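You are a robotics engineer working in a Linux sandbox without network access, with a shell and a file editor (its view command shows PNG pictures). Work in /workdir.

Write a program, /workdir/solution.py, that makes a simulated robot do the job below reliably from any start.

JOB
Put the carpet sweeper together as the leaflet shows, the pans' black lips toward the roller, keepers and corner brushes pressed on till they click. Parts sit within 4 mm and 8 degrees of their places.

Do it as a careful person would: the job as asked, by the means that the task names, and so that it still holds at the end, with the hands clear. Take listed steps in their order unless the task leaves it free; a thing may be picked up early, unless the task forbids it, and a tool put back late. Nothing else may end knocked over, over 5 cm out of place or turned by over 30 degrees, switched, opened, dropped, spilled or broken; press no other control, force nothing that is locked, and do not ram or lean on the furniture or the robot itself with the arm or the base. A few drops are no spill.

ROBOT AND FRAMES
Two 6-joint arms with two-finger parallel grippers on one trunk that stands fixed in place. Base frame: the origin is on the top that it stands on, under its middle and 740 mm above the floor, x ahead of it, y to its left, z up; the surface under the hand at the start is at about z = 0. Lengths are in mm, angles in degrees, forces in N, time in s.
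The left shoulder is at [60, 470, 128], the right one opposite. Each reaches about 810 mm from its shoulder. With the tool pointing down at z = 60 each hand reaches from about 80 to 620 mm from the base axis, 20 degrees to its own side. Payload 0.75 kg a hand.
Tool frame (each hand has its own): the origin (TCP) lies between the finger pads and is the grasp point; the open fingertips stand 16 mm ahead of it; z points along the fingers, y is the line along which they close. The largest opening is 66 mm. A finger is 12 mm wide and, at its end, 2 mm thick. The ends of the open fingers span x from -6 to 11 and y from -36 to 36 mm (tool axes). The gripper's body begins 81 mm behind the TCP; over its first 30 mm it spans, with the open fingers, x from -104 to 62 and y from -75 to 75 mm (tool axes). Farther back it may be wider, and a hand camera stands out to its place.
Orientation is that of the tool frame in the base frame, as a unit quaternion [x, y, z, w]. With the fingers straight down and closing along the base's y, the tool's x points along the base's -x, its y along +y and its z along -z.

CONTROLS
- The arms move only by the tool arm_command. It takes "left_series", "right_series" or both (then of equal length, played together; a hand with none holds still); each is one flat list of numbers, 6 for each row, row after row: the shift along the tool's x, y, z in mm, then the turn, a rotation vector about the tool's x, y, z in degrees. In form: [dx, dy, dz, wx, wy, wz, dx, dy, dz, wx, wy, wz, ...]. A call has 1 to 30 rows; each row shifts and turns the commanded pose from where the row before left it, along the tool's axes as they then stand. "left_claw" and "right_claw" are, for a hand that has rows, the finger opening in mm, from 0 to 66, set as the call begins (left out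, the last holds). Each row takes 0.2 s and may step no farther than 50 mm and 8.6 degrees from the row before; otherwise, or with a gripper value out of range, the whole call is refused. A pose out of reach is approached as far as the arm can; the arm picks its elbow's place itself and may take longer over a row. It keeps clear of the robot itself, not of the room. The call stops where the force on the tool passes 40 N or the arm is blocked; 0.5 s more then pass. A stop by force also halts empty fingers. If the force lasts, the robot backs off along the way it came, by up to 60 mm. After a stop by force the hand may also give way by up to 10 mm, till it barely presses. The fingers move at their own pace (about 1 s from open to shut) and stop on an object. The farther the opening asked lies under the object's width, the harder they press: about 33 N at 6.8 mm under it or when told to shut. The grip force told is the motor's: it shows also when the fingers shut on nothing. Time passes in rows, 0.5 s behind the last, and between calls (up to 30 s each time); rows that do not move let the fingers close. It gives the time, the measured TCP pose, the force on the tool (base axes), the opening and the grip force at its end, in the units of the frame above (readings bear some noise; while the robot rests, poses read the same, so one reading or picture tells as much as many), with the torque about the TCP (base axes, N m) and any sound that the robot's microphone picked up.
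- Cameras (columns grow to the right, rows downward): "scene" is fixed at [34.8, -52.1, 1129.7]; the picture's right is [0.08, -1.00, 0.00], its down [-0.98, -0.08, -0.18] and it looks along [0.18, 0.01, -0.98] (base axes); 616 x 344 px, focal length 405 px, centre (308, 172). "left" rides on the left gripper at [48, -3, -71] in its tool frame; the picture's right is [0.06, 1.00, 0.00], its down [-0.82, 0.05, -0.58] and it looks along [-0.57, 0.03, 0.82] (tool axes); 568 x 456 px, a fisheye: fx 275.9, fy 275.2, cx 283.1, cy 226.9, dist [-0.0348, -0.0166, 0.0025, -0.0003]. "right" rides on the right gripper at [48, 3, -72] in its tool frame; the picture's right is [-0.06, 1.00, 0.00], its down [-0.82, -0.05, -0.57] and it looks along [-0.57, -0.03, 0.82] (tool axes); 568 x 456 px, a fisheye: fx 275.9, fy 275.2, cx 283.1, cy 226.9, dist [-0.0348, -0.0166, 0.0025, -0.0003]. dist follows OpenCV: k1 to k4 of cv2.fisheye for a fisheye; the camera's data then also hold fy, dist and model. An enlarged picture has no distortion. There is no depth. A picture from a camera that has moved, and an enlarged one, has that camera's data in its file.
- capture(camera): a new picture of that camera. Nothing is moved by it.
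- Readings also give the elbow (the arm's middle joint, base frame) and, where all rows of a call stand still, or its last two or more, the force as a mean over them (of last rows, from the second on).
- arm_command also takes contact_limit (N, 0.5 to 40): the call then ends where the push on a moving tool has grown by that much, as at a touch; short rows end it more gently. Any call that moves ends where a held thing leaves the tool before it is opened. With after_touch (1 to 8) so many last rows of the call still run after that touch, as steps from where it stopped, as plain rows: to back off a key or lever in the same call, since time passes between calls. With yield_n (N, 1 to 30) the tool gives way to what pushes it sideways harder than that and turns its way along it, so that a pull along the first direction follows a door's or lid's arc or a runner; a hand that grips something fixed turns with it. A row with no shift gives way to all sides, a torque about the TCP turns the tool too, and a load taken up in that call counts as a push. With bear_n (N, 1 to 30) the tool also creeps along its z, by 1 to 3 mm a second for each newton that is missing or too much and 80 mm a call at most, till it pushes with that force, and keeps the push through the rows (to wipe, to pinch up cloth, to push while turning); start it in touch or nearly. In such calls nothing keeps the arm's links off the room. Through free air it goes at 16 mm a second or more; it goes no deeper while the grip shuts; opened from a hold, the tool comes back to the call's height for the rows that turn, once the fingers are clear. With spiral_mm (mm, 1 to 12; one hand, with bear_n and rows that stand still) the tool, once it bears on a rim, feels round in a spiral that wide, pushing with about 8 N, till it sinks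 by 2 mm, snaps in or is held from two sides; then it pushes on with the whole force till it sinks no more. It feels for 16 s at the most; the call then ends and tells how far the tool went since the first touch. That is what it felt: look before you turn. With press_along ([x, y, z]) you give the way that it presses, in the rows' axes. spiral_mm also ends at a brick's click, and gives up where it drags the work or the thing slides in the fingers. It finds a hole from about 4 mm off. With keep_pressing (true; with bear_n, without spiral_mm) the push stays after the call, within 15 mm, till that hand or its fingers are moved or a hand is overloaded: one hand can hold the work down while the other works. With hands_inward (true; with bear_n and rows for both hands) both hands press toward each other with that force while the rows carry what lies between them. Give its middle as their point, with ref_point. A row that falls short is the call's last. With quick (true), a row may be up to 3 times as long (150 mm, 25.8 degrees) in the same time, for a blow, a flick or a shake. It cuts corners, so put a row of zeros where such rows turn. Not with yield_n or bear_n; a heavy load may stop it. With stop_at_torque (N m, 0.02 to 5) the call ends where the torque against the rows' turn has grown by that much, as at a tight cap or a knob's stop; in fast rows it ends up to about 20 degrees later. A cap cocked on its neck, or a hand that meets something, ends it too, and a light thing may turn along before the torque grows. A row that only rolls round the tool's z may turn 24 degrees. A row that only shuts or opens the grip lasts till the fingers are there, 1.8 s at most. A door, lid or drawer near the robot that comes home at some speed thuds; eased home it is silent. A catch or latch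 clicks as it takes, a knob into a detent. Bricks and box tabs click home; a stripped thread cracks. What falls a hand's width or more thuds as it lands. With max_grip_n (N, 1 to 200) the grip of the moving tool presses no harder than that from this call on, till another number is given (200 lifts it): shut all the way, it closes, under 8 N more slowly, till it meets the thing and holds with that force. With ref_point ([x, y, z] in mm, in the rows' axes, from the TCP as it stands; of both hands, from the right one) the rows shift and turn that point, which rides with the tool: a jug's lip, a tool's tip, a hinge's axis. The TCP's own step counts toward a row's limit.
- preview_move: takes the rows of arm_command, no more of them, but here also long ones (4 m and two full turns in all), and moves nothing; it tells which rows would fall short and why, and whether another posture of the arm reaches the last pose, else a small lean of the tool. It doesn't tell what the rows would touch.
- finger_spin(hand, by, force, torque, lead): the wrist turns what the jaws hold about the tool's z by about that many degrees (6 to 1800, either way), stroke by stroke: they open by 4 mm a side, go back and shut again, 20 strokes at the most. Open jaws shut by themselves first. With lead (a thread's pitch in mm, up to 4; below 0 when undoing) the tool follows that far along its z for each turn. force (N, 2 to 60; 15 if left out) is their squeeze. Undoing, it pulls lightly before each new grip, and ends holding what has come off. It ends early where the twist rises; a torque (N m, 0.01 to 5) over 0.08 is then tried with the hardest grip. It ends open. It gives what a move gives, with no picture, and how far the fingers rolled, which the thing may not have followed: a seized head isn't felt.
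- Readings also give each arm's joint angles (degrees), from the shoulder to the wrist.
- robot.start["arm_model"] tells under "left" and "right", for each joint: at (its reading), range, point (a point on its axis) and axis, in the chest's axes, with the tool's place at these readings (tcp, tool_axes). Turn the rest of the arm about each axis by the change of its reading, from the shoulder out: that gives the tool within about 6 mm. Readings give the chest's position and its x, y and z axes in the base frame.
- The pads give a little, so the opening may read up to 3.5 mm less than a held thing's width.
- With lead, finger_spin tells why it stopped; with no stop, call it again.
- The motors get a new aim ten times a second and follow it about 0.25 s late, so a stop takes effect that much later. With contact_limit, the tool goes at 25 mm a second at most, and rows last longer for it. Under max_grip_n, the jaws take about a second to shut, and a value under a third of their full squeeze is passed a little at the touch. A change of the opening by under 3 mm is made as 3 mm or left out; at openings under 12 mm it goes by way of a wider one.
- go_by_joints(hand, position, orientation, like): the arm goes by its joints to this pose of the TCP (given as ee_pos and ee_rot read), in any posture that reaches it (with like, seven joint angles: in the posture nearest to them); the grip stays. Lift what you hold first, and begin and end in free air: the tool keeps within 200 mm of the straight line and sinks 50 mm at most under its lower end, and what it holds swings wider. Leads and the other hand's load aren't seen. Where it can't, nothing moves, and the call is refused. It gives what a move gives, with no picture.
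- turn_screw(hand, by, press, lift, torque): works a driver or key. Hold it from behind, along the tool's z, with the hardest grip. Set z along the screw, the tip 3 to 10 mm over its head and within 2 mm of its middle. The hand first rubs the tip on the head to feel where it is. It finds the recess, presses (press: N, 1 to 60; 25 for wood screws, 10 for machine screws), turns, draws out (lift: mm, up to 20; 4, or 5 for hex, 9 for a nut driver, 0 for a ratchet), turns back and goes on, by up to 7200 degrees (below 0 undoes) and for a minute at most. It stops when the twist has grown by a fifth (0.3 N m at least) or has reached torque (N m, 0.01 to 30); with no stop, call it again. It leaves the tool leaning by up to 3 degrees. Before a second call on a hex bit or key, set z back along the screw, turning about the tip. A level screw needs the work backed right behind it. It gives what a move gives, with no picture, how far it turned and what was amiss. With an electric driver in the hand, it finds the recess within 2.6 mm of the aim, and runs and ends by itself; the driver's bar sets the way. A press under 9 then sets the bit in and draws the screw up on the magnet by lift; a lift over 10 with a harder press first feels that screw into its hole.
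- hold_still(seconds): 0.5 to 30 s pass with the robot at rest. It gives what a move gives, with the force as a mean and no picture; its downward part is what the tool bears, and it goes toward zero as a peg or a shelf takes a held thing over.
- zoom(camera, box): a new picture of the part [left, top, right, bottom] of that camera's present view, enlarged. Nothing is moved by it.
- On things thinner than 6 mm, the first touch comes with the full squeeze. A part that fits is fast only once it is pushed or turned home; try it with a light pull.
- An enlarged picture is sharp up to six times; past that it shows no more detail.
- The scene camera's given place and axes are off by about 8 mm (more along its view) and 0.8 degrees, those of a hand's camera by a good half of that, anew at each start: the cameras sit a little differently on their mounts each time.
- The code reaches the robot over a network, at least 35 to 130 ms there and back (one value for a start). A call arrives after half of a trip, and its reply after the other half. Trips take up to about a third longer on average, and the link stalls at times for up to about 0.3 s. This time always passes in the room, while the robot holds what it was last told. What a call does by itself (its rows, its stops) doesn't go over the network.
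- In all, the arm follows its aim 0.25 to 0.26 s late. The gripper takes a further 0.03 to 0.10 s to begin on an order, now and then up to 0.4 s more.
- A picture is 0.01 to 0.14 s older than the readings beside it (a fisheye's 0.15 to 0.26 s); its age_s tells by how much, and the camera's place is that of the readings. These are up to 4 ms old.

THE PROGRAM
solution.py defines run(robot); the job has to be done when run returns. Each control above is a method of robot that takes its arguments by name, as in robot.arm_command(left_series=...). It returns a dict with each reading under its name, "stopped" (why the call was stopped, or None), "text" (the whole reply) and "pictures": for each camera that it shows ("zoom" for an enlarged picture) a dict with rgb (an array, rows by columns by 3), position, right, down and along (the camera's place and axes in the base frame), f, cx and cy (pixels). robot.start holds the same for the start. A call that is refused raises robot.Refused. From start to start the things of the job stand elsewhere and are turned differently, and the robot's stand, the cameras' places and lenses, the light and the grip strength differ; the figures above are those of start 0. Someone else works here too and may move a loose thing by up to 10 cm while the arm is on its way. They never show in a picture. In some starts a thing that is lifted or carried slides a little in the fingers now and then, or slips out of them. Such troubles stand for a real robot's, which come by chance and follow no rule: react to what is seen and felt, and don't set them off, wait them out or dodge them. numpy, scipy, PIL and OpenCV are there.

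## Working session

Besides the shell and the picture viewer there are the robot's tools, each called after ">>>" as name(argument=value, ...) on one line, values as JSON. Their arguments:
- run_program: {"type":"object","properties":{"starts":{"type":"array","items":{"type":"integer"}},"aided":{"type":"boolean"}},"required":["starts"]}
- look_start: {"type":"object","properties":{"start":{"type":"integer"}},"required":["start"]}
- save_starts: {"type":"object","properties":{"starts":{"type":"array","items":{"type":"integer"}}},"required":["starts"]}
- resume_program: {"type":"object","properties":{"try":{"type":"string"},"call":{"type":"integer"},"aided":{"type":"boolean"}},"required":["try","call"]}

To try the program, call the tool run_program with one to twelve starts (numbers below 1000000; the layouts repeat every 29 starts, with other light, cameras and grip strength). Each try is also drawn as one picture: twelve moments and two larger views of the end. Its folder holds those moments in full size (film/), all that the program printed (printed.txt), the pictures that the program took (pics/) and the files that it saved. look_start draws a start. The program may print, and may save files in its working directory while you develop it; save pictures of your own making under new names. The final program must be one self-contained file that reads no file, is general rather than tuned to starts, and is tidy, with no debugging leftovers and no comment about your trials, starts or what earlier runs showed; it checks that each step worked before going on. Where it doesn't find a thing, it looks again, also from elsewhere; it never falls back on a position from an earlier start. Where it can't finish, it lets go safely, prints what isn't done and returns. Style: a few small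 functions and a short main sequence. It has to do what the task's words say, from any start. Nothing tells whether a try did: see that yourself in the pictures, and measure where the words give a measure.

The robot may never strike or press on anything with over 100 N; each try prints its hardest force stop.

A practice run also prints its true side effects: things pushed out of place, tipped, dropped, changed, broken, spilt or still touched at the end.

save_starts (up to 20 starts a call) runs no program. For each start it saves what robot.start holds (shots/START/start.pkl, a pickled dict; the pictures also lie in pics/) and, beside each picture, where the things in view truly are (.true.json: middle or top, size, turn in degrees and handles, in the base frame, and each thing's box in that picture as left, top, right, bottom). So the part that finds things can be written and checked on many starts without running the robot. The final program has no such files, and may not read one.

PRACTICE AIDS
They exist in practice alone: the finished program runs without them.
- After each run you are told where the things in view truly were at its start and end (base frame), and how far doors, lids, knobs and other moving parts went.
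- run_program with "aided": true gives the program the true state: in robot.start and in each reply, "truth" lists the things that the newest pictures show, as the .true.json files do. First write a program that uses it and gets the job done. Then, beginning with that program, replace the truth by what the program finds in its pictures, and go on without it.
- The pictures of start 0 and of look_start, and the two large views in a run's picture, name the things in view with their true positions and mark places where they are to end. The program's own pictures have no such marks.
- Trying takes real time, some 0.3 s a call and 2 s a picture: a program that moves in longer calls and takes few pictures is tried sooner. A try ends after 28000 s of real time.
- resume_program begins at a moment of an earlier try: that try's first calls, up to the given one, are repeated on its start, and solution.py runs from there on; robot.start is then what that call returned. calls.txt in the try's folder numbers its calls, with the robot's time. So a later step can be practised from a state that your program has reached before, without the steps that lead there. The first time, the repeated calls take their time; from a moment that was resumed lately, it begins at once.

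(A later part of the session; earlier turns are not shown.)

```bash
cd /workdir/dev; cat p5_arm.py p6_cal.py p7_find.py
```

```text
# ---------------------------------------------------------------- moving an arm

class Setback(Exception):
    """A step did not come off; the reason is the message."""


class Arm:
    """One arm, spoken to in true poses: it makes up for the joints' offsets and friction."""

    def __init__(self, robot, side):
        self.robot, self.side, self.reading = robot, side, robot.start
        self.offsets, self.mount = np.zeros(6), np.zeros(6)
        first = View(robot.start["pictures"][side])
        self.camera, self.cast, self.wood_share = inv(self.read_pose()) @ first.pose, first.cast, first.wood_share
        self.command = self.read_pose()
        self.learnt = np.zeros((3, 6))

    def read_pose(self):
        rotation = Rotation.from_quat(self.reading[self.side + "_ee_rot"]).as_matrix()
        return frame(self.reading[self.side + "_ee_pos"], rotation)

    def joints(self):
        return joints_for(self.side, self.read_pose()) + self.offsets

    def tool(self):
        return forward(self.side, self.joints())

    def opening(self):
        return self.reading[self.side + "_opening"]

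    def eye(self, read_joints):
        return forward(self.side, read_joints + self.offsets) @ step(self.mount) @ self.camera

    def look(self):
        view = View(self.robot.capture(camera=self.side)["pictures"][self.side])
        if view.wood_share > self.wood_share:
            self.cast, self.wood_share = view.cast, view.wood_share
        view.balance(self.cast)
        view.read_joints = joints_for(self.side, view.pose @ inv(self.camera))
        view.opening = self.opening()
        return self.place_view(view)

    def place_view(self, view):
        view.pose, view.tool = self.eye(view.read_joints), forward(self.side, view.read_joints + self.offsets)
        view.hidden = [(FINGER, view.tool @ side @ shift(y=view.opening / 2), 1.0) for side in (np.eye(4), MIRROR)]
        return view

    def aim(self, q, way):
        """The command that brings the joints to q, each going its way (1, -1, or 0 to stay stuck)."""
        out = norm(forward(self.side, q)[:2, 3] - shoulder(self.side)[:2])
        sag = np.array([0, -0.0024 * out, -0.5, 0, 0, 0])
        friction = np.array([0.22, 0.1 + 0.0013 * out, 0.6, 0.22, 0.25, 0.3])
        learnt = np.where(way == 0, self.learnt[1:].mean(0), self.learnt[way, range(6)])
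        return forward(self.side, q - self.offsets + sag + friction * way + learnt)

    def tie(self):
        """Makes the command known, after a start or a stop."""
        self.command = self.read_pose()
        self.reading = self.robot.go_by_joints(hand=self.side, position=self.command[:3, 3].tolist(),
                                               orientation=self.reading[self.side + "_ee_rot"])

    def send(self, poses, opening=None, **options):
        rows = []
        for pose in poses:
            change = unstep(inv(self.command) @ pose)
            pieces = int(max(norm(change[:3]) / 48, norm(change[3:]) / 8.3)) + 1
            for left in range(pieces, 0, -1):
                rows.append(unstep(inv(self.command) @ pose) / left)
                self.command = self.command @ step(rows[-1])
        if opening is not None:
            options[self.side + "_claw"] = float(opening)
        for i in range(0, len(rows), 30):
            series = {self.side + "_series": np.ravel(rows[i:i + 30]).tolist()}
            self.reading = self.robot.arm_command(**series, **options)
            if self.reading["stopped"]:
                self.command = self.read_pose()
                raise Setback(self.reading["stopped"])

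    def follow(self, path, learn=True, rest=False, **options):
        """Moves through a list of joint angles."""
        ways = np.diff([self.joints(), *path], axis=0)
        ways = (np.sign(ways) * (np.abs(ways) > 0.02)).astype(int)
        poses = [self.aim(q, way) for q, way in zip(path, ways)]
        self.send(poses + poses[-1:] * (1 + rest) + [self.aim(path[-1], 0 * ways[-1])] * rest, **options)
        if learn:
            self.learnt[ways[-1], range(6)] += 0.25 * np.clip(path[-1] - self.joints(), -0.5, 0.5)

    def route(self, start, goal, pace=35.0):
        """Joint angles from pose to pose: straight if they are near, else swinging round the shoulder."""
        a, b = joints_for(self.side, start), joints_for(self.side, goal)
        length = norm(goal[:3, 3] - start[:3, 3])
        count = int(max(length / pace, np.abs(b - a).max() / 7)) + 1
        path = []
        for f in np.arange(1, count + 1) / count:
            pose = forward(self.side, a + f * (b - a))
            first = 0 if length < 150 else 2
            pose[first:3, 3] = (start + f * (goal - start))[first:3, 3]
            path.append(joints_for(self.side, pose))
        return path

    def move(self, *goals, pace=35.0, **options):
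        poses = [self.tool(), *goals]
        self.follow([q for a, b in zip(poses, poses[1:]) for q in self.route(a, b, pace)], **options)

    def settle(self, goal, point, tolerance=0.5):
        """Brings a point of the hand to where the goal has it, in small steps of the wrist, which sticks least."""
        def miss(q):
            tool = forward(self.side, q)
            return np.r_[apply(goal, point) - apply(tool, point), 1.6 * unstep(goal @ inv(tool))[5]]

        for _ in range(7):
            q = self.joints()
            error = miss(q)
            level = abs(error[2]) < 2 * tolerance
            if level and max(norm(error[:2]), abs(error[3])) < tolerance:
                return
            if norm(error) > 4:
                self.move(goal, rest=True)
                continue
            joints, rows = ([3, 4, 5], [0, 1, 3]) if level else ([1, 3, 4, 5], [0, 1, 2, 3])
            effect = np.array([(error - miss(q + 0.1 * np.eye(6)[j]))[rows] / 0.1 for j in joints])
            change = np.linalg.solve(effect @ effect.T + 0.05 * np.eye(len(joints)), effect @ error[rows])
            q[joints] += change * (np.abs(change) * norm(effect) > 0.3)
            self.follow([q], rest=True)

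    def set_fingers(self, opening):
        self.send([self.command], opening)

    def press(self, force, **options):
        """Bears down with a force; tells whether something clicked."""
        down = self.command[:3, :3].T @ -UP
        self.send([self.command] * 10, bear_n=force, press_along=down.tolist(), **options)
        return "click" in self.reading["text"]


# ---------------------------------------------------------------- calibration

def outlines(view, mask, z, least=12):
    """For each patch of a mask, its outline as it would lie on a level."""
    contours, _ = cv2.findContours(mask.astype(np.uint8), cv2.RETR_EXTERNAL, cv2.CHAIN_APPROX_NONE)
    return [view.on_level(c[:, 0], z) for c in contours if cv2.contourArea(c) >= least]


def rectangle(points):
    """Middle, heading of the long side, length and width of the smallest rectangle round points."""
    middle, (a, b), angle = cv2.minAreaRect(points[:, :2].astype(np.float32))
    return np.array(middle), angle + 90 * (b > a), max(a, b), min(a, b)


def find_housing(view):
    """The housing's pose in a view that shows a good part of it, or None."""
    best, best_share = None, 0.4
    for points in outlines(view, view.colour("red") > 0.5, 30, 300):
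        middle, angle, length, width = rectangle(points)
        if 150 < length < 420 and 100 < middle[0] < 560 and abs(middle[1]) < 350:
            guess = shift(*middle) @ turn(z=wrap(angle, 90))
            pose, share = fit(HOUSING, guess, [25, 25, 12, 1.5, 1.5, 5], [view])
            if share > best_share:
                best, best_share = pose, share
    return best


def fit_mount(arm, views):
    """Where the camera sits on the hand, from the open fingers' ends in its pictures."""
    end = FINGER_END + [0, OPEN / 2, 0]
    ends = Shape(1.0, dark=[end, end * [1, -1, 1]])
    ends.keep(ends.p[:, 2] > -19)
    for view in views:
        view.pose, view.hidden = arm.camera, []
    pose, share = max((fit(ends, np.eye(4), [5, 5, 5, 0.5, 0.5, 0.5], views) for _ in range(3)), key=lambda f: f[1])
    arm.mount = unstep(inv(pose))
    return pose, share


def solve_offsets(sightings, fingers, housing):
    """Sets the arms' offsets so that all sightings of the housing agree; gives its pose and their misses."""
    arms = list(fingers)

    def use(x):
        for arm, part in zip(arms, x[3:].reshape(-1, 12)):
            arm.offsets, arm.mount = part[:6], part[6:]
        return shift(*x[:2]) @ turn(z=x[2])

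    def misses(x):
        back = inv(use(x))
        return np.array([unstep(back @ arm.eye(q) @ seen) * [1, 1, 1, 3, 3, 3] for arm, q, seen in sightings])

    def cost(x):
        return np.concatenate([misses(x).ravel() / 0.5] + [
            np.r_[arm.offsets / 3, arm.mount / [6, 6, 6, 0.6, 0.6, 0.6],
                  unstep(step(arm.mount) @ fingers[arm]) / [0.3, 0.2, 0.4, 0.7, 0.7, 0.4]] for arm in arms])

    start = np.concatenate([housing[:2, 3], [heading(housing[:2, 0])]] + [np.r_[a.offsets, a.mount] for a in arms])
    x = least_squares(cost, start, loss="soft_l1", f_scale=2, x_scale="jac", max_nfev=25).x
    return use(x), norm(misses(x))


SIGHTS = [(15, 0, 0, 200), (30, 15, -45, 140), (5, -15, -95, 130), (0, 0, -40, 110), (5, 15, 20, 140),
          (30, 0, 80, 130), (20, -20, 30, 190)]  # lean, sway, spin and depth of the looks at the housing


def sight_housing(arm, housing):
    """Looks at the housing from several sides; gives the sightings and where the fingers show."""
    sightings, views, sign = [], [], SIDE[arm.side]
    for lean, sway, spin, depth in SIGHTS:
        arm.move(facing(arm.side, apply(housing, [0, 0, 30]), depth, lean, sign * sway, sign * spin))
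        views.append(arm.look())
        pose, share = fit(HOUSING, housing, [20, 20, 12, 3, 3, 4], views[-1:])
        if share > 0.5:
            sightings.append((arm, views[-1].read_joints, inv(views[-1].pose) @ pose))
            housing = shift(*pose[:2, 3]) @ turn(z=heading(pose[:2, 0]))
    return sightings, fit_mount(arm, views[::2])[0]


# ---------------------------------------------------------------- finding the parts

CELL, CORNER, EXTENT = 2.0, np.array([-80.0, -740.0]), np.array([780.0, 1400.0])  # the mapped part of the table


@dataclasses.dataclass(eq=False)
class Part:
    kind: Kind
    pose: np.ndarray
    seat: int = None  # which of its kind's seats it has been fitted into


def from_above(views):
    """The views joined into one picture of the table from above, and which of its cells have been seen."""
    grid = np.stack(np.meshgrid(*(np.arange(a, a + b, CELL) for a, b in zip(CORNER, EXTENT)), [22.0], indexing="ij"), -1)
    points, total, weights = grid.reshape(-1, 3), 0, 1e-9
    for view in views:
        clear = np.ones(view.size[::-1], np.uint8)
        clear[int(0.66 * len(clear)):] = 0
        for shape, pose, _ in view.hidden:
            cv2.fillConvexPoly(clear, cv2.convexHull(view.pixels(apply(pose, shape.p)).astype(np.int32)), 0)
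        pixels = view.pixels(points)
        weight = (unit(view.pose[:3, 3] - points)[:, 2] ** 10 * view.shows(pixels)).reshape(grid.shape[:2])
        pixels = pixels.reshape(*weight.shape, 2)
        weight = (weight * sample(cv2.erode(clear, np.ones((11, 11))), pixels))[..., None]
        total = total + weight * sample(view.rgb, pixels) * np.exp([-view.cast[0], 0, -view.cast[1]])
        weights = weights + weight
    seen = weights[..., 0] > 0.002
    return Picture(np.where(seen[..., None], total / weights, 128)), seen


def patches(kind, top):
    """Poses on the table, y along the longer side, of patches that have the colour and size of a kind of part."""
    mask = cv2.morphologyEx((top.colour(kind.colour) > 0.5).astype(np.uint8), cv2.MORPH_CLOSE, np.ones((3, 3)))
    for contour in cv2.findContours(mask, cv2.RETR_EXTERNAL, cv2.CHAIN_APPROX_NONE)[0]:
        middle, angle, length, width = rectangle(CORNER + CELL * contour[:, 0, ::-1])
        if kind.length[0] < length + CELL < kind.length[1] and kind.width[0] < width + CELL < kind.width[1]:
            yield shift(*middle) @ turn(z=angle + 90)


def best_views(views, point, count=3):
    """The views that show a point from nearest."""
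    def shown(view):
        clear = not any(s.hides(apply(inv(at), [point]), apply(inv(at), view.pose[:3, 3]), 5)[0]
                        for s, at, _ in view.hidden)
        return clear and view.shows(view.pixels([point]), 15)[0]
    return sorted(filter(shown, views), key=lambda view: norm(view.pose[:3, 3] - point))[:count]


def likeness(kind, pose, views, others):
    """How well the part's outline in the views covers the pixels of its colour there (0 to 1)."""
    both = either = 1e-6
    for view in views:
        drawn, covered = np.zeros((2, *view.size[::-1]), np.uint8)
        for mask, things in ((drawn, [(kind.shape, pose, 0)]), (covered, view.hidden)):
            for shape, at, _ in things:
                for points in shape.solids:
                    hull = cv2.convexHull((8 * view.pixels(apply(at, points))).clip(-3e4, 3e4).astype(np.int32))
                    cv2.fillConvexPoly(mask, hull, 1, shift=3)
        near = (cv2.dilate(drawn, np.ones((13, 13))) > 0) & (covered == 0)
        colour, inside = view.colour(kind.colour)[near], drawn[near]
        both, either = both + (colour * inside).sum(), either + np.maximum(colour, inside).sum()
    return both / either


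def recognise(kind, patch, views, others):
    """The pose in which a part of this kind best explains a patch, and how well it does."""
    views, best = best_views(views, patch[:3, 3] + 20 * UP), (patch, 0.0)
    for rest in kind.rests:
        guess = shift(z=3) @ patch @ rest
        pose, share = fit(kind.shape, guess, kind.spread(guess, (6, 6, 4), (1.5, 1.5, 6)), views, others)
        score = share * likeness(kind, pose, views, others)
        if DEBUG: print('    ', round(share,2), round(score/max(share,.01),2), unstep(pose).round())
        if score > best[1]:
            best = pose, score
    return best
DEBUG=0
```

```bash
cd /workdir/dev; cat p8_plan.py p9_job.py; cat hooks.py aid.py fits.py ed.py viz.py
```

```text
# ---------------------------------------------------------------- choosing grips and ways

class Relief:
    """How high things stand over each square millimetre of the table, and within three margins round it."""

    MARGINS = ((1, 100.0), (3, 1.0), (8, 0.4))  # each with the cost of coming that near

    def __init__(self, solids, back):
        heights, self.back = np.zeros(EXTENT.astype(int), np.float32), back
        slices = [(z, points[points[:, 2] > z - 1]) for points in solids for z in np.unique(points[:, 2].round())]
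        for z, points in sorted(slices, key=lambda piece: piece[0]):
            outline = cv2.convexHull((8 * (points[:, :2] - CORNER))[:, ::-1].astype(np.int32))
            cv2.fillConvexPoly(heights, outline, z, shift=3)
        discs = (cv2.getStructuringElement(cv2.MORPH_ELLIPSE, (2 * m - 1,) * 2) for m, _ in self.MARGINS)
        self.heights = [cv2.dilate(heights, disc) + min(m, 2) - 1 for disc, (m, _) in zip(discs, self.MARGINS)]

    def crowding(self, points):
        """The cost of having clouds of points where they are; far out it counts on the leaflet and a wall."""
        x, y, z = np.moveaxis(points, -1, 0)
        cell = tuple(np.moveaxis((points[..., :2] - CORNER).round().clip(0, EXTENT - 1).astype(int), -1, 0))
        near = sum(cost * (z < heights[cell]).any(-1) for heights, (_, cost) in zip(self.heights, self.MARGINS))
        return near + np.maximum(np.maximum(x - 0.6 * z - self.back, np.abs(y) - 560), 0).max(-1) / 25


def efforts(kind, pose, relief, gap):
    """For each arm and grip, what it costs to hold the part at this pose, and with which of the part's turns."""
    tools = pose @ kind.turns[:, None] @ np.array([grip.tool for grip in kind.grips])
    tilt = np.degrees(np.arccos(-tools[..., 2, 2].clip(-1, 1)))
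    camera_height = tools[..., 2, :3] @ [48, 0, -71]
    cost = (tilt / 25) ** 2 + 100 * (tilt > 53) + (86 - camera_height) / 50 + [grip.cost for grip in kind.grips]
    cost += 100 * (np.abs(tools[..., 2, 1]) > 0.13)
    for i, j in np.argwhere(cost < 100):
        cost[i, j] += relief.crowding(apply(tools[i, j], hand_points(kind.grips[j].width + 2 * gap)))
    cost = np.array([cost + strain(side, tools) for side in SIDE])
    return cost.min(1), cost.argmin(1)


def free_spots(kind, relief, wood, count=24):
    """Poses for a part on bare table that both arms may reach, the roomiest first."""
    bare = wood & (relief.heights[0][::int(CELL), ::int(CELL)] < 2)
    room = CELL * cv2.distanceTransform(bare.astype(np.uint8), cv2.DIST_L2, 5)
    spots = []
    for rest, yaw in itertools.product(kind.rests[not kind.stands:3], range(0, 180, 30)):
        places = RNG.uniform([90, -220], [280, 220], (150, 2))
        outline = apply(turn(z=yaw) @ rest, kind.shape.p[::5])[:, :2]
        free = room[tuple(((places[:, None] + outline - CORNER) / CELL).astype(int).T)].min(0)
        worth = np.minimum(free, 45) - np.abs(places[:, 1]) / 6 - 100 * (free < 12)
        spots += [(worth[i], shift(*places[i]) @ turn(z=yaw) @ rest) for i in np.argsort(-worth)[:2] if free[i] >= 12]
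    return [pose for _, pose in sorted(spots, key=lambda spot: -spot[0])[:count]]


Leg = collections.namedtuple("Leg", "side part grip width goal final")
REGRIP = 4.0  # the cost of putting a part down on the way


def plan(bench, kind, seat, parts):
    """The first leg of the easiest way to bring one of the parts to a seat, by way of the table if need be."""
    target = bench.housing @ kind.seats[seat]
    starts = [efforts(kind, part.pose, bench.relief(part), GAP) for part in parts]
    goals, ends = [target], [efforts(kind, target, bench.relief(*parts[:len(parts) == 1]), GAP / 2)]

    def links(rows):
        return np.array([[a + b for b, _ in ends] for a, _ in rows])

    if links(starts).min() > REGRIP + 1:
        relief = bench.relief()
        goals += free_spots(kind, relief, bench.wood)
        ends += [efforts(kind, spot, relief, GAP) for spot in goals[1:]]
    between = links(ends).min((2, 3)) + REGRIP
    onward = np.r_[0, between[1:, 0]]
    onward = np.minimum(onward, (between + onward).min(1))
    total = links(starts) + onward[:, None, None]
    i, j, arm, g = np.unravel_index(total.argmin(), total.shape)
    if total.min() >= 100:
        raise Setback(f"no way to bring the {kind.name} to its place")
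    first, last = kind.turns[starts[i][1][arm, g]], kind.turns[ends[j][1][arm, g]]
    if DEBUG: print(' plan', list(SIDE)[arm], g, 'cost', round(starts[i][0][arm,g],1), round(ends[j][0][arm,g],1), round(onward[j],1), 'to', unstep(goals[j]).round())
    return Leg(list(SIDE)[arm], parts[i], first @ kind.grips[g].tool, kind.grips[g].width, goals[j] @ last @ inv(first),
               j == 0)


# ---------------------------------------------------------------- the work

GAP, SAFE = 6.0, 165.0  # room between an open finger and the part; the height at which the hands travel
HOME = {side: downward([300, 470 * sign, 240]) for side, sign in SIDE.items()}
LOOKOUTS = [(420, 450, 280), (400, 200, 260), (160, 130, 280), (150, 220, 280), (240, 450, 290)]


class Bench:
    """What is known of the things on the table, and the arms that work on them."""

    def __init__(self, robot):
        self.robot, self.arms = robot, {side: Arm(robot, side) for side in SIDE}
        self.housing, self.parts, self.wood = None, [], None

    def things(self, *left_out):
        return [(HOUSING, self.housing, 0.3)] + [(p.kind.shape, p.pose, 1.0) for p in self.parts if p not in left_out]

    def relief(self, *left_out):
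        solids = [apply(pose, points) for shape, pose, _ in self.things(*left_out) for points in shape.solids]
        return Relief(solids + FIXTURES, self.housing[0, 3] + 150)

    def use(self, side):
        """Gives an arm, with the other one out of its way."""
        for other, arm in self.arms.items():
            if other != side and norm(unstep(inv(HOME[other]) @ arm.tool())) > 30:
                self.travel(arm, HOME[other])
        return self.arms.get(side)

    def travel(self, arm, goal, load=np.zeros((0, 3)), **options):
        """Goes up, across and down; by way of the free middle of the arm's side if the direct way is tight."""
        def lifted(pose):
            return within_reach(arm.side, shift(z=max(SAFE - pose[2, 3], 0)) @ pose)

        def tightness(poses):
            path = [q for a, b in zip(poses, poses[1:]) for q in arm.route(a, b)]
            return max(relief.crowding(apply(forward(arm.side, q), points)) for q in path)

        relief, points = self.relief(), np.vstack([hand_points(OPEN), load])
        up, over = lifted(arm.tool()), lifted(goal)
        middle = [frame([260, 230 * SIDE[arm.side], 210], pose[:3, :3]) for pose in (up, over)]
        way = min([[up, over], [up, middle[0], over], [up, middle[1], over], [up, *middle, over]],
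                  key=lambda poses: tightness(poses) + 0.1 * len(poses))
        arm.move(*way, goal, **options)

    def follow_housing(self, view, rough=True):
        """Corrects the housing's pose, and with it that of the fitted parts, by a hand's view."""
        spread = [5, 5, 3, 0.7, 0.7, 2] if rough else [2, 2, 2, 0.4, 0.4, 0.7]
        pose, share = fit(HOUSING, self.housing, spread, [view], self.things()[1:], rough)
        if DEBUG: print('  housing', round(share,2), unstep(inv(self.housing)@pose).round(1))
        if share < 0.5:
            raise Setback("the housing is not where it was")
        self.move_housing(pose)

    def move_housing(self, pose):
        for part in self.parts:
            if part.seat is not None:
                part.pose = pose @ inv(self.housing) @ part.pose
        self.housing = pose


def calibrate(bench):
    """Finds the housing and learns from it how far the arms' readings are off."""
    for arm in bench.arms.values():
        arm.tie()
        arm.move(within_reach(arm.side, shift(z=max(200 - arm.tool()[2, 3], 0)) @ arm.tool()), HOME[arm.side])
    housing = find_housing(View(bench.robot.capture(camera="scene")["pictures"]["scene"]))
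    housing = shift(*housing[:2, 3]) @ turn(z=heading(housing[:2, 0]))
    sightings, fingers = [], {}
    for arm in bench.arms.values():
        seen, fingers[arm] = sight_housing(arm, housing)
        sightings += seen
        arm.move(HOME[arm.side])
    bench.housing, misses = solve_offsets(sightings, fingers, housing)
    if DEBUG: print('cal', misses.round(1))


def survey(bench):
    views = []
    for side, sign in SIDE.items():
        arm = bench.use(side)
        for x, y, z in LOOKOUTS:
            arm.move(downward([x, sign * y, z]))
            views.append(arm.look())
    top, seen = from_above(views)
    bench.wood = seen & (top.colour("wood") > 0.5)
    return views


def pick(bench, arm, leg):
    """Takes the part and lifts it; gives its pose in the hand."""
    part, kind, views = leg.part, leg.part.kind, []

    def look(*spread, rough):
        views.append(arm.look())
        guess = part.pose
        part.pose, share = fit(kind.shape, guess, kind.spread(guess, *spread), views, bench.things(part), rough)
        if DEBUG: print('  part', round(share,2), unstep(inv(guess)@part.pose).round(1))
        if share < 0.35:
            raise Setback(f"the {kind.name} is not where it was")

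    bench.travel(arm, within_reach(arm.side, part.pose @ leg.grip @ shift(15, 0, -100)), opening=OPEN)
    look((5, 5, 3), (0.7, 0.7, 3), rough=True)
    arm.move(part.pose @ leg.grip @ shift(z=-60), opening=leg.width + 2 * GAP)
    arm.move(part.pose @ leg.grip, pace=12, rest=True)
    look((1.5, 1.5, 1.5), (0.4, 0.4, 0.7), rough=False)
    arm.settle(part.pose @ leg.grip, FINGERTIPS)
    held = inv(arm.tool()) @ part.pose
    arm.set_fingers(0)
    if DEBUG: print('  grip', arm.opening(), arm.reading[arm.side+'_grasp_force'], unstep(inv(held@leg.grip)).round(1))
    if abs(arm.opening() + 1.5 - leg.width) > 4:
        raise Setback(f"the fingers missed the {kind.name}")
    arm.move(shift(z=45) @ arm.tool(), pace=10)
    return held


def check_hold(bench, arm, leg, held, rough=False):
    """Looks at the held part, and at the housing if it is to go there; gives its pose in the hand."""
    part, view = leg.part, arm.look()
    if arm.opening() < leg.width - 4:
        raise Setback(f"the {part.kind.name} slipped out of the fingers")
    guess = view.tool @ shift(y=-apply(held @ leg.grip, FINGERTIPS)[1]) @ held
    spread = part.kind.spread(held, (1, 0.3, 1), (0.7, 1, 0.4))
    part.pose, share = fit(part.kind.shape, guess, spread, [view], bench.things(part), rough=False)
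    if DEBUG: print('  held', round(share,2), unstep(inv(guess)@part.pose).round(1), arm.opening())
    if leg.final:
        bench.follow_housing(view, rough)
    return inv(view.tool) @ part.pose


def place(bench, arm, leg, held):
    part, kind = leg.part, leg.part.kind
    relative, depth = inv(bench.housing) @ leg.goal, kind.depth if leg.final else 0

    def goal(height):
        return shift(z=height) @ (bench.housing @ relative if leg.final else leg.goal) @ inv(held)

    bench.travel(arm, within_reach(arm.side, goal(60)), apply(held, kind.shape.p[::10]))
    held = check_hold(bench, arm, leg, held, rough=True)
    arm.move(goal(depth + 4), pace=10, rest=True)
    held = check_hold(bench, arm, leg, held)
    arm.settle(goal(depth + 3), held[:3, 3])
    if DEBUG: print('  hover', unstep(inv(goal(0)@held)@arm.tool()@held).round(1))
    arm.move(shift(z=goal(-2)[2, 3] - arm.tool()[2, 3]) @ arm.tool(), pace=4, learn=False)
    if DEBUG: print('  down', unstep(inv(goal(0)@held)@arm.tool()@held).round(1), arm.reading[arm.side+'_force'], arm.reading.get('sound'))
    if leg.final and kind.studs:
        click = arm.press(25)
        if DEBUG: print('  press', click, unstep(inv(goal(0)@held)@arm.tool()@held).round(1), arm.reading['text'][:300] if not click else '')
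        arm.tie()
    held = check_hold(bench, arm, leg, held)
    if DEBUG: print('  seat', unstep(inv(goal(0)@held)@part.pose).round(1))
    arm.set_fingers(max(leg.width + GAP, 12))
    arm.move(arm.tool() @ shift(z=-30), pace=10)
    arm.move(within_reach(arm.side, arm.tool() @ shift(10, 0, -55)), opening=OPEN)
    view = arm.look()
    if leg.final:
        bench.follow_housing(view)
    part.pose, share = fit(kind.shape, goal(0) @ held, kind.spread(leg.goal, (2, 2, 3), (2, 2, 2)), [view], bench.things(part))
    if DEBUG: print('  left', round(share,2), unstep(inv(goal(0)@held)@part.pose).round(1))
"""dev only: numbers the pictures, logs fits and truth."""
import sys,pickle,time
sys.path.insert(0,'/workdir/dev')
import numpy as np
np.set_printoptions(precision=2,suppress=True,linewidth=200)
LOG=dict(views={},fits=[],truth={},calls=[],notes=[])
class Tap:
    def __init__(s,robot): s._r=robot; s.n=0; s.start=robot.start; s.Refused=robot.Refused; s.mark(robot.start); s.last=robot.start
    def mark(s,r):
        for k,p in r.get('pictures',{}).items(): p['id']=f'{s.n:03d}_{k}'
        if r.get('truth'): LOG['truth'][s.n]=r['truth']
    def __getattr__(s,name):
        f=getattr(s._r,name)
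        def call(**k):
            r=f(**k); s.n+=1; s.mark(r)
            LOG['calls'].append((s.n,name,{a:b for a,b in k.items() if 'series' not in a},{a:b for a,b in r.items() if a not in('pictures','truth')}))
            if 'time' in r: s.last=r
            return r
        return call
def install(lib,robot):
    tap=Tap(robot); init=lib.View.__init__; fit=lib.fit; LOG['tap']=None
    def vinit(v,p,*a): init(v,p,*a); v.id=p.get('id')
    lib.View.__init__=vinit
    def name(sh):
        for k,v in vars(lib).items():
            if v is sh: return k
            if getattr(v,'shape',None) is sh: return k
                for kk,vv in v.items():
                    if vv is sh or getattr(vv,'shape',None) is sh: return kk
    def lfit(shape,guess,spread,views,*a,**k):
        T,q=fit(shape,guess,spread,views,*a,**k)
        LOG['fits'].append(dict(n=tap.n,shape=name(shape),guess=guess,spread=spread,pose=T,share=q,views=[(v.id,v.pose,getattr(v,'tool',None),getattr(v,'opening',None),v.cast) for v in views]))
        return T,q
    lib.fit=lfit
    if hasattr(lib,'Arm'):
        pv=lib.Arm.place_view
        def lpv(a,v):
            r=pv(a,v); LOG['views'][v.id]=dict(pose=v.pose,tool=v.tool,opening=v.opening,cast=v.cast,q=v.read_joints,side=a.side); return r
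        lib.Arm.place_view=lpv
    return tap
def save(**k): LOG.update(k); pickle.dump(LOG,open('log.pkl','wb'))
from lib import *
NAMES={'roller':ROLLER,'comb':COMB,'pan':PAN,'corner':BRUSH,'wheel':WHEEL,'keeper':KEEPER}
def kind_of(t): return next((k for n,k in NAMES.items() if n in t['name']),None)
def aided_parts(bench,truth,views):
    h=[t for t in truth if 'housing' in t['name']][0]; corr=bench.housing@inv(shift(*h['centre'][:2])@turn(z=h['yaw']+90))
    for t in truth:
        k=kind_of(t)
        if k:
            T=corr@shift(*t['centre'])@turn(z={KEEPER:t['yaw'],BRUSH:0}.get(k,t['yaw']+90))
            T,q=fit(k.shape,T,k.spread(T, (4, 4, 2), (.5, .5, 2)),best_views(views,T[:3,3])); bench.parts.append(Part(k,T))
# usage: fits.py RUN n1 n2 ... [-s scale] [-c cols] : overlays of the fits made right after those call numbers (a:b for a range)
import lib,sys,glob
from lib import *
from viz import *
def shape_of(n): return getattr(lib,n) if n=='HOUSING' else getattr(lib,n).shape if n else None
def view_of(run,L,rec):
    vid,pose,tool,op,cast=rec; v=getview(lib,run,vid,L); v.pose=pose; return v
if __name__=='__main__':
    a=sys.argv[1:]; s=1.;c=3;crop=300
    for k in('-s','-c','-h'):
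        if k in a:
            i=a.index(k); val=float(a[i+1]); del a[i:i+2]
            if k=='-s': s=val
            elif k=='-h': crop=int(val)
            else: c=int(val)
    run=glob.glob('/workdir/runs/'+a[0].replace('_','_start') if '_' in a[0] else '/workdir/runs/'+a[0]+'*')[0]; L=pickle.load(open(run+'/log.pkl','rb')); ims=[];lab=[]
    ns=[n for x in a[1:] for n in(range(int(x.split(':')[0]),int(x.split(':')[1])+1) if ':' in x else [int(x)])]
    for n in ns:
        fs=[f for f in L['fits'] if f['n']==n and f['shape']]
        if not fs:
            for vid in [v for v in L['views'] if int(v.split('_')[0])==n]: ims.append(canvas(getview(lib,run,vid,L),s)[:int(crop*s)]); lab.append(vid)
            continue
        v=view_of(run,L,fs[-1]['views'][-1]); fs=fs[-3:]
        ims.append(overlay(lib,v,[(shape_of(f['shape']),f['pose']) for f in sorted(fs,key=lambda f:f['shape']=='HOUSING')],s,[(shape_of(f['shape']),f['pose'],1) for f in fs[-2:]])[:int(crop*s)]); lab.append(f"{n} "+' '.join(f"{f['shape'][:3]} {f['share']:.2f}" for f in fs))
    mont(ims,c,'/workdir/out/a.png',1,lab)
def sub(f,a,b,n=1):
    f='/workdir/dev/'+f; s=open(f).read(); assert a in s,(f,a); open(f,'w').write(s.replace(a,b) if n==0 else s.replace(a,b,n))
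def between(f,a,b,new):
    f='/workdir/dev/'+f; s=open(f).read(); i=s.index(a); j=s.index(b,i) if b else len(s); open(f,'w').write(s[:i]+new+s[j:])
import cv2,numpy as np,pickle,json,os
from mont import mont
np.set_printoptions(precision=2,suppress=True,linewidth=200)
def loadpic(f):
    j=json.load(open(f.replace('.png','.json'))); j['rgb']=cv2.imread(f)[...,::-1].copy(); return j
def canvas(view,s=2):
    return cv2.resize(view.rgb[...,::-1],None,fx=s,fy=s,interpolation=cv2.INTER_CUBIC)
def dots(im,px,s=2,col=(0,255,0),r=1):
    for i,(u,v) in enumerate(px):
        if abs(u)<5000 and abs(v)<5000:
            c=col if isinstance(col,tuple) else tuple(int(x) for x in col[i])
            cv2.circle(im,(int(((u+.5)*s-.5)*16),int(((v+.5)*s-.5)*16)),int(r*16),c,-1,cv2.LINE_AA,4)
    return im
def overlay(lib,view,items,s=1.5,others=()):
    im=canvas(view,s)
    for k,(sh,T) in enumerate(items):
        e=lib.Edges(sh,T,view,[o for o in others if o[0] is not sh or not np.allclose(o[1],T)])
        if len(e.px): dots(im,e.px,s,np.where(e.outline[:,None],(0,255,0),(255,255,0)) if k==0 else (255,0,255),r=.6)
    return im
def getview(lib,run,vid,L=None,pose=None):
    L=L or pickle.load(open(f'{run}/log.pkl','rb'))
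    v=lib.View(loadpic(picfile(run,vid,L))); v.id=vid
    d=L['views'].get(vid)
    if d:
        v.balance(d['cast']); v.pose,v.tool,v.opening,v.read_joints,v.side=d['pose'],d['tool'],d['opening'],d['q'],d['side']
        v.hidden=[(lib.FINGER,v.tool@s@lib.shift(y=v.opening/2),1.0) for s in (np.eye(4),lib.MIRROR)]
    return v
def picfile(run,vid,L):
    import glob
    if vid.startswith('000'): return f'{run}/pics/{vid}.png'
    fs=sorted((f for f in glob.glob(run+'/pics/*.png') if not os.path.basename(f).startswith('000')),key=lambda f:int(os.path.basename(f).split('_')[0]))
    ns=[c[0] for c in L['calls'] if c[1] in('capture','zoom')]
    return fs[len(fs)-len(ns)+ns.index(int(vid.split('_')[0]))]
```

```bash
cd /workdir; cat runs/018_start1/printed.txt | tail -90; python3 - <<'E'
import pickle
L=pickle.load(open('/workdir/runs/018_start1/log.pkl','rb'))
for c in L['calls']:
    if 'bear_n' in c[2]: print(c[0],c[2],list(c[3].keys())); print(c[3]['text']); print()
E
```

```text
  part 0.91 [ 0.3 -0.3  0.3  0.2  0.2 -0.1]
  grip 6.9 33.0 [ 0.5 -0.3 -0.1  0.2 -0.3  0.2]
  held 0.86 [-0.2  0.9  0.2  0.3  0.2 -0.3] 6.9
  housing 0.95 [-0.8 -1.4 -2.1 -0.1 -0.   0.4]
  held 0.92 [-0.2  0.   0.1  0.  -0.   0. ] 6.9
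  housing 0.9 [ 1.1  0.8  1.1  0.1 -0.2 -0.1]
  hover [-0.4 -0.2 42.5 -0.8  0.4 -0. ]
  down [ 0.   1.2  1.4 -0.3  0.2  0.5] [-1.3, -0.8, 5.0] None
  held 0.92 [-0.2  0.  -0.   0.  -0.2 -0. ] 6.9
  housing 0.79 [-0.3 -0.9  0.3 -0.   0.1 -0.1]
  seat [ 0.   0.8  0.7 -0.2  0.   0.6]
  housing 0.89 [-0.3  0.4  0.1  0.1  0.   0.1]
  left 0.94 [-0.4  0.6 -0.   0.4  0.4  0.5]
pan 1 158
 plan right 6 cost 0.3 0.4 0.0 to [ 267.   13.   30.   -0.    0. -179.]
  part 0.99 [ 1.6  0.8 -2.  -0.   0.2 -0.5]
  part 0.94 [-0.2  0.  -0.1 -0.   0.2 -0.1]
  grip 6.9 33.1 [-0.1 -0.2 -0.9  0.2  0.1  0.2]
  held 0.93 [ 0.  -0.5  0.1  0.1 -0.4 -0. ] 6.9
  housing 0.97 [ 0.4 -0.  -0.   0.  -0.   0.2]
  held 0.97 [ 0.  -0.1 -0.  -0.2 -0.3 -0.1] 6.9
  housing 0.99 [ 0.5  0.2 -0.1 -0.   0.  -0. ]
  hover [-0.   0.3 42.2 -0.  -0.3 -0. ]
  down [ 0.8  0.1  0.6 -0.5 -0.3  0.1] [0.5, 1.3, 4.1] None
  held 0.91 [-0.1  0.1  0.1  0.4 -0.1 -0.2] 6.9
  housing 0.75 [-0.4 -0.1  0.5 -0.  -0.1 -0.3]
  seat [ 0.8  1.9  0.  -0.2 -0.6  0.1]
  housing 0.89 [-1.  -0.7 -0.1  0.1 -0.1  0.1]
  left 0.98 [ 0.2  1.1 -0.3  0.1 -0.  -0.1]
corner brush 0 189
 plan right 17 cost 0.3 0.3 0.0 to [434. -95.  49.   0.  -0.   1.]
  part 0.74 [ 1.3  0.9 -1.8  0.   0.1  0. ]
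  part 0.69 [-0.4 -0.2 -1.4 -0.2 -0.1 -0. ]
  grip 19.6 33.2 [-0.4 -0.1  0.3 -0.9  0.1  0. ]
  held 0.88 [-0.4 -0.3  0.8  0.1 -0.9 -0. ] 19.6
  housing 0.95 [-0.2  0.9 -0.4 -0.1  0.1 -0. ]
  held 0.84 [-0.1 -0.2  0.5  0.4 -0.5 -0. ] 19.6
  housing 0.77 [ 0.4  0.2  0.5  0.  -0.1 -0.1]
  hover [ 0.   0.3 13.1  0.3 -0.2  0.2]
  down [-0.5 -0.4 -1.4 -0.2  0.3  0.7] [1.8, 1.2, 2.3] None
  press False [-2.  -1.  -4.9 -0.8  1.2  0.4] time: 334.8
left_ee_pos: [301.2, 468.9, 238.1]
left_ee_rot: [-0.024, 1.0, -0.012, 0.004]
left_force: [0.1, 0.0, 0.4]
left_mean force: [-0.11, -0.12, -0.02]
left_torque: [0.0, -0.03, -0.03]
left_opening: 65.9
left_grasp_force: 0.0
left_joint angles: [-0.8, -22.6, 0.0, 110.7, 1.3, 91.5, 1.9]
left_elbo
  held 0.78 [ 0.7  0.1  0.9  0.1 -0.4 -0. ] 19.3
  housing 0.71 [0.4 0.3 0.2 0.1 0.  0.1]
  seat [ 0.6  0.2 -4.  -0.7  0.8  0.4]
  housing 0.91 [-7.7 -5.7  0.1 -0.2  0.1 -3.2]
  left 0.31 [-2.6  0.9  0.2 -0.  -0.1 -0. ]
corner brush 1 213
 plan left 8 cost 3.3 1.4 0.0 to [429. 117.  49.   0.   0.  -2.]
  part 0.86 [-2.   0.1 -6.4 -0.5  0.1  0. ]
  part 0.82 [ 0.3 -0.1 -2.2 -0.2  0.1  0. ]
  grip 19.6 33.2 [-0.4 -0.1 -0.2  0.   0.2 -0. ]
  held 0.9 [-0.2 -0.3 -1.6  0.2 -0.2 -0. ] 19.6
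  housing 0.64 [ 1.2 -0.4  0.9 -0.2 -0.2 -0.3]
  held 0.9 [-0.2 -0.  -0.5  0.  -0.1 -0. ] 19.6
  housing 0.73 [-0.7  0.8 -0.7  0.  -0.   0.1]
  hover [-0.5  0.1 13.9  0.4  0.3 -0. ]
  down [-0.1  0.7 -0.8  0.4  0.4 -0.3] [-0.2, 0.2, 2.7] None
  press False [ -3.3  -2.7 -10.1  -1.3   1.7  -0.4] time: 395.5
left_ee_pos: [420.8, 118.6, 52.0]
left_ee_rot: [0.962, 0.011, 0.27, 0.029]
left_force: [-10.5, 8.4, 26.7]
left_mean force: [-6.69, 4.84, 18.58]
left_torque: [0.46, -0.08, 0.23]
left_opening: 19.7
left_grasp_force: 32.8
left_joint angles: [53.0, 23.1, 0.0, 98.8, -35.7, 41.5, -102.0]
left_
  held 0.9 [-0.2 -0.1  0.1  0.  -0.1 -0. ] 19.6
  housing 0.96 [-0.3 -0.3 -0.2 -0.   0.  -0.1]
  seat [-1.  -2.  -9.8 -1.5  1.3 -0.4]
  housing 0.25 [-13.8  -0.5  -0.1   0.    0.    2.6]
Traceback (most recent call last):
  File "solution.py", line 14, in run
    arm=bench.use(leg.side); held=pick(bench,arm,leg); place(bench,arm,leg,held)
                                                       ~~~~~^^^^^^^^^^^^^^^^^^^^
  File "/workdir/dev/lib.py", line 1115, in place
    bench.follow_housing(view)
    ~~~~~~~~~~~~~~~~~~~~^^^^^^
  File "/workdir/dev/lib.py", line 1010, in follow_housing
    raise Setback("the housing is not where it was")
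lib.Setback: the housing is not where it was
207 {'bear_n': 25, 'press_along': [-0.15334532593348246, 0.03647946917664786, 0.9874990933377824]} ['stopped', 'text', 'time', 'left_ee_pos', 'left_ee_rot', 'left_force', 'left_mean force', 'left_torque', 'left_opening', 'left_grasp_force', 'left_joint angles', 'left_elbow', 'right_ee_pos', 'right_ee_rot', 'right_force', 'right_mean force', 'right_torque', 'right_opening', 'right_grasp_force', 'right_joint angles', 'right_elbow', "right joints allow a turn about the tool's z of", 'chest position', 'chest axes', 'heard']
time: 334.8
left_ee_pos: [301.2, 468.9, 238.1]
left_ee_rot: [-0.024, 1.0, -0.012, 0.004]
left_force: [0.1, 0.0, 0.4]
left_mean force: [-0.11, -0.12, -0.02]
left_torque: [0.0, -0.03, -0.03]
left_opening: 65.9
left_grasp_force: 0.0
left_joint angles: [-0.8, -22.6, 0.0, 110.7, 1.3, 91.5, 1.9]
left_elbow: [-0.1, 469.0, 428.1]
right_ee_pos: [428.4, -103.8, 54.0]
right_ee_rot: [0.992, 0.086, 0.083, -0.03]
right_force: [-7.2, -6.6, 27.6]
right_mean force: [-5.57, -5.22, 20.54]
right_torque: [-0.28, -0.04, -0.04]
right_opening: 19.5
right_grasp_force: 32.9
right_joint angles: [46.3, 30.9, 0.0, 79.4, -4.3, 60.2, -141.9]
right_elbow: [202.1, -321.9, 354.8]
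right joints allow a turn about the tool's z of: [310.0, -30.0]
chest position: [0.1, -0.0, 128.0]
chest axes: [[1.0, 0.0, 0.0004], [0.0, 1.0, -0.0001], [-0.0004, 0.0001, 1.0]]
heard: snap

236 {'bear_n': 25, 'press_along': [-0.4937409054025858, -0.05203579998600861, 0.868050801423539]} ['stopped', 'text', 'time', 'left_ee_pos', 'left_ee_rot', 'left_force', 'left_mean force', 'left_torque', 'left_opening', 'left_grasp_force', 'left_joint angles', 'left_elbow', 'right_ee_pos', 'right_ee_rot', 'right_force', 'right_mean force', 'right_torque', 'right_opening', 'right_grasp_force', 'right_joint angles', 'right_elbow', "left joints allow a turn about the tool's z of", 'chest position', 'chest axes']
time: 395.5
left_ee_pos: [420.8, 118.6, 52.0]
left_ee_rot: [0.962, 0.011, 0.27, 0.029]
left_force: [-10.5, 8.4, 26.7]
left_mean force: [-6.69, 4.84, 18.58]
left_torque: [0.46, -0.08, 0.23]
left_opening: 19.7
left_grasp_force: 32.8
left_joint angles: [53.0, 23.1, 0.0, 98.8, -35.7, 41.5, -102.0]
left_elbow: [163.8, 331.8, 381.0]
right_ee_pos: [293.8, -465.5, 241.7]
right_ee_rot: [0.036, 0.999, 0.033, -0.01]
right_force: [0.6, -0.1, 1.0]
right_mean force: [0.59, -0.14, 0.07]
right_torque: [0.03, -0.05, 0.04]
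right_opening: 65.5
right_grasp_force: 0.1
right_joint angles: [-2.2, -23.0, 0.0, 110.4, 3.8, 93.7, 2.1]
right_elbow: [-2.0, -467.8, 427.1]
left joints allow a turn about the tool's z of: [70.0, -270.0]
chest position: [0.1, -0.0, 128.0]
chest axes: [[1.0, 0.0, 0.0004], [0.0, 1.0, 0.0001], [-0.0004, -0.0001, 1.0]]
```

```bash
cd /workdir; ls runs/018_start1 runs/018_start1/film; python3 -c "
import json
for t in json.load(open('shots/0/pics/000_scene.true.json')): print(t)
" 2>&1 | head -40; ls shots/0 shots/0/pics
```

```text
runs/018_start1:
calls.txt
film
film.png
log.pkl
pics
printed.txt
solution.py

runs/018_start1/film:
00_0s.png
01_21s.png
02_42s.png
03_70s.png
04_100s.png
05_123s.png
06_159s.png
07_186s.png
08_233s.png
09_290s.png
10_343s.png
11_405s.png
time_s
things
shots/0:
pics
start.pkl

shots/0/pics:
000_left.json
000_left.png
000_left.true.json
000_right.json
000_right.png
000_right.true.json
000_scene.json
000_scene.png
000_scene.true.json
```

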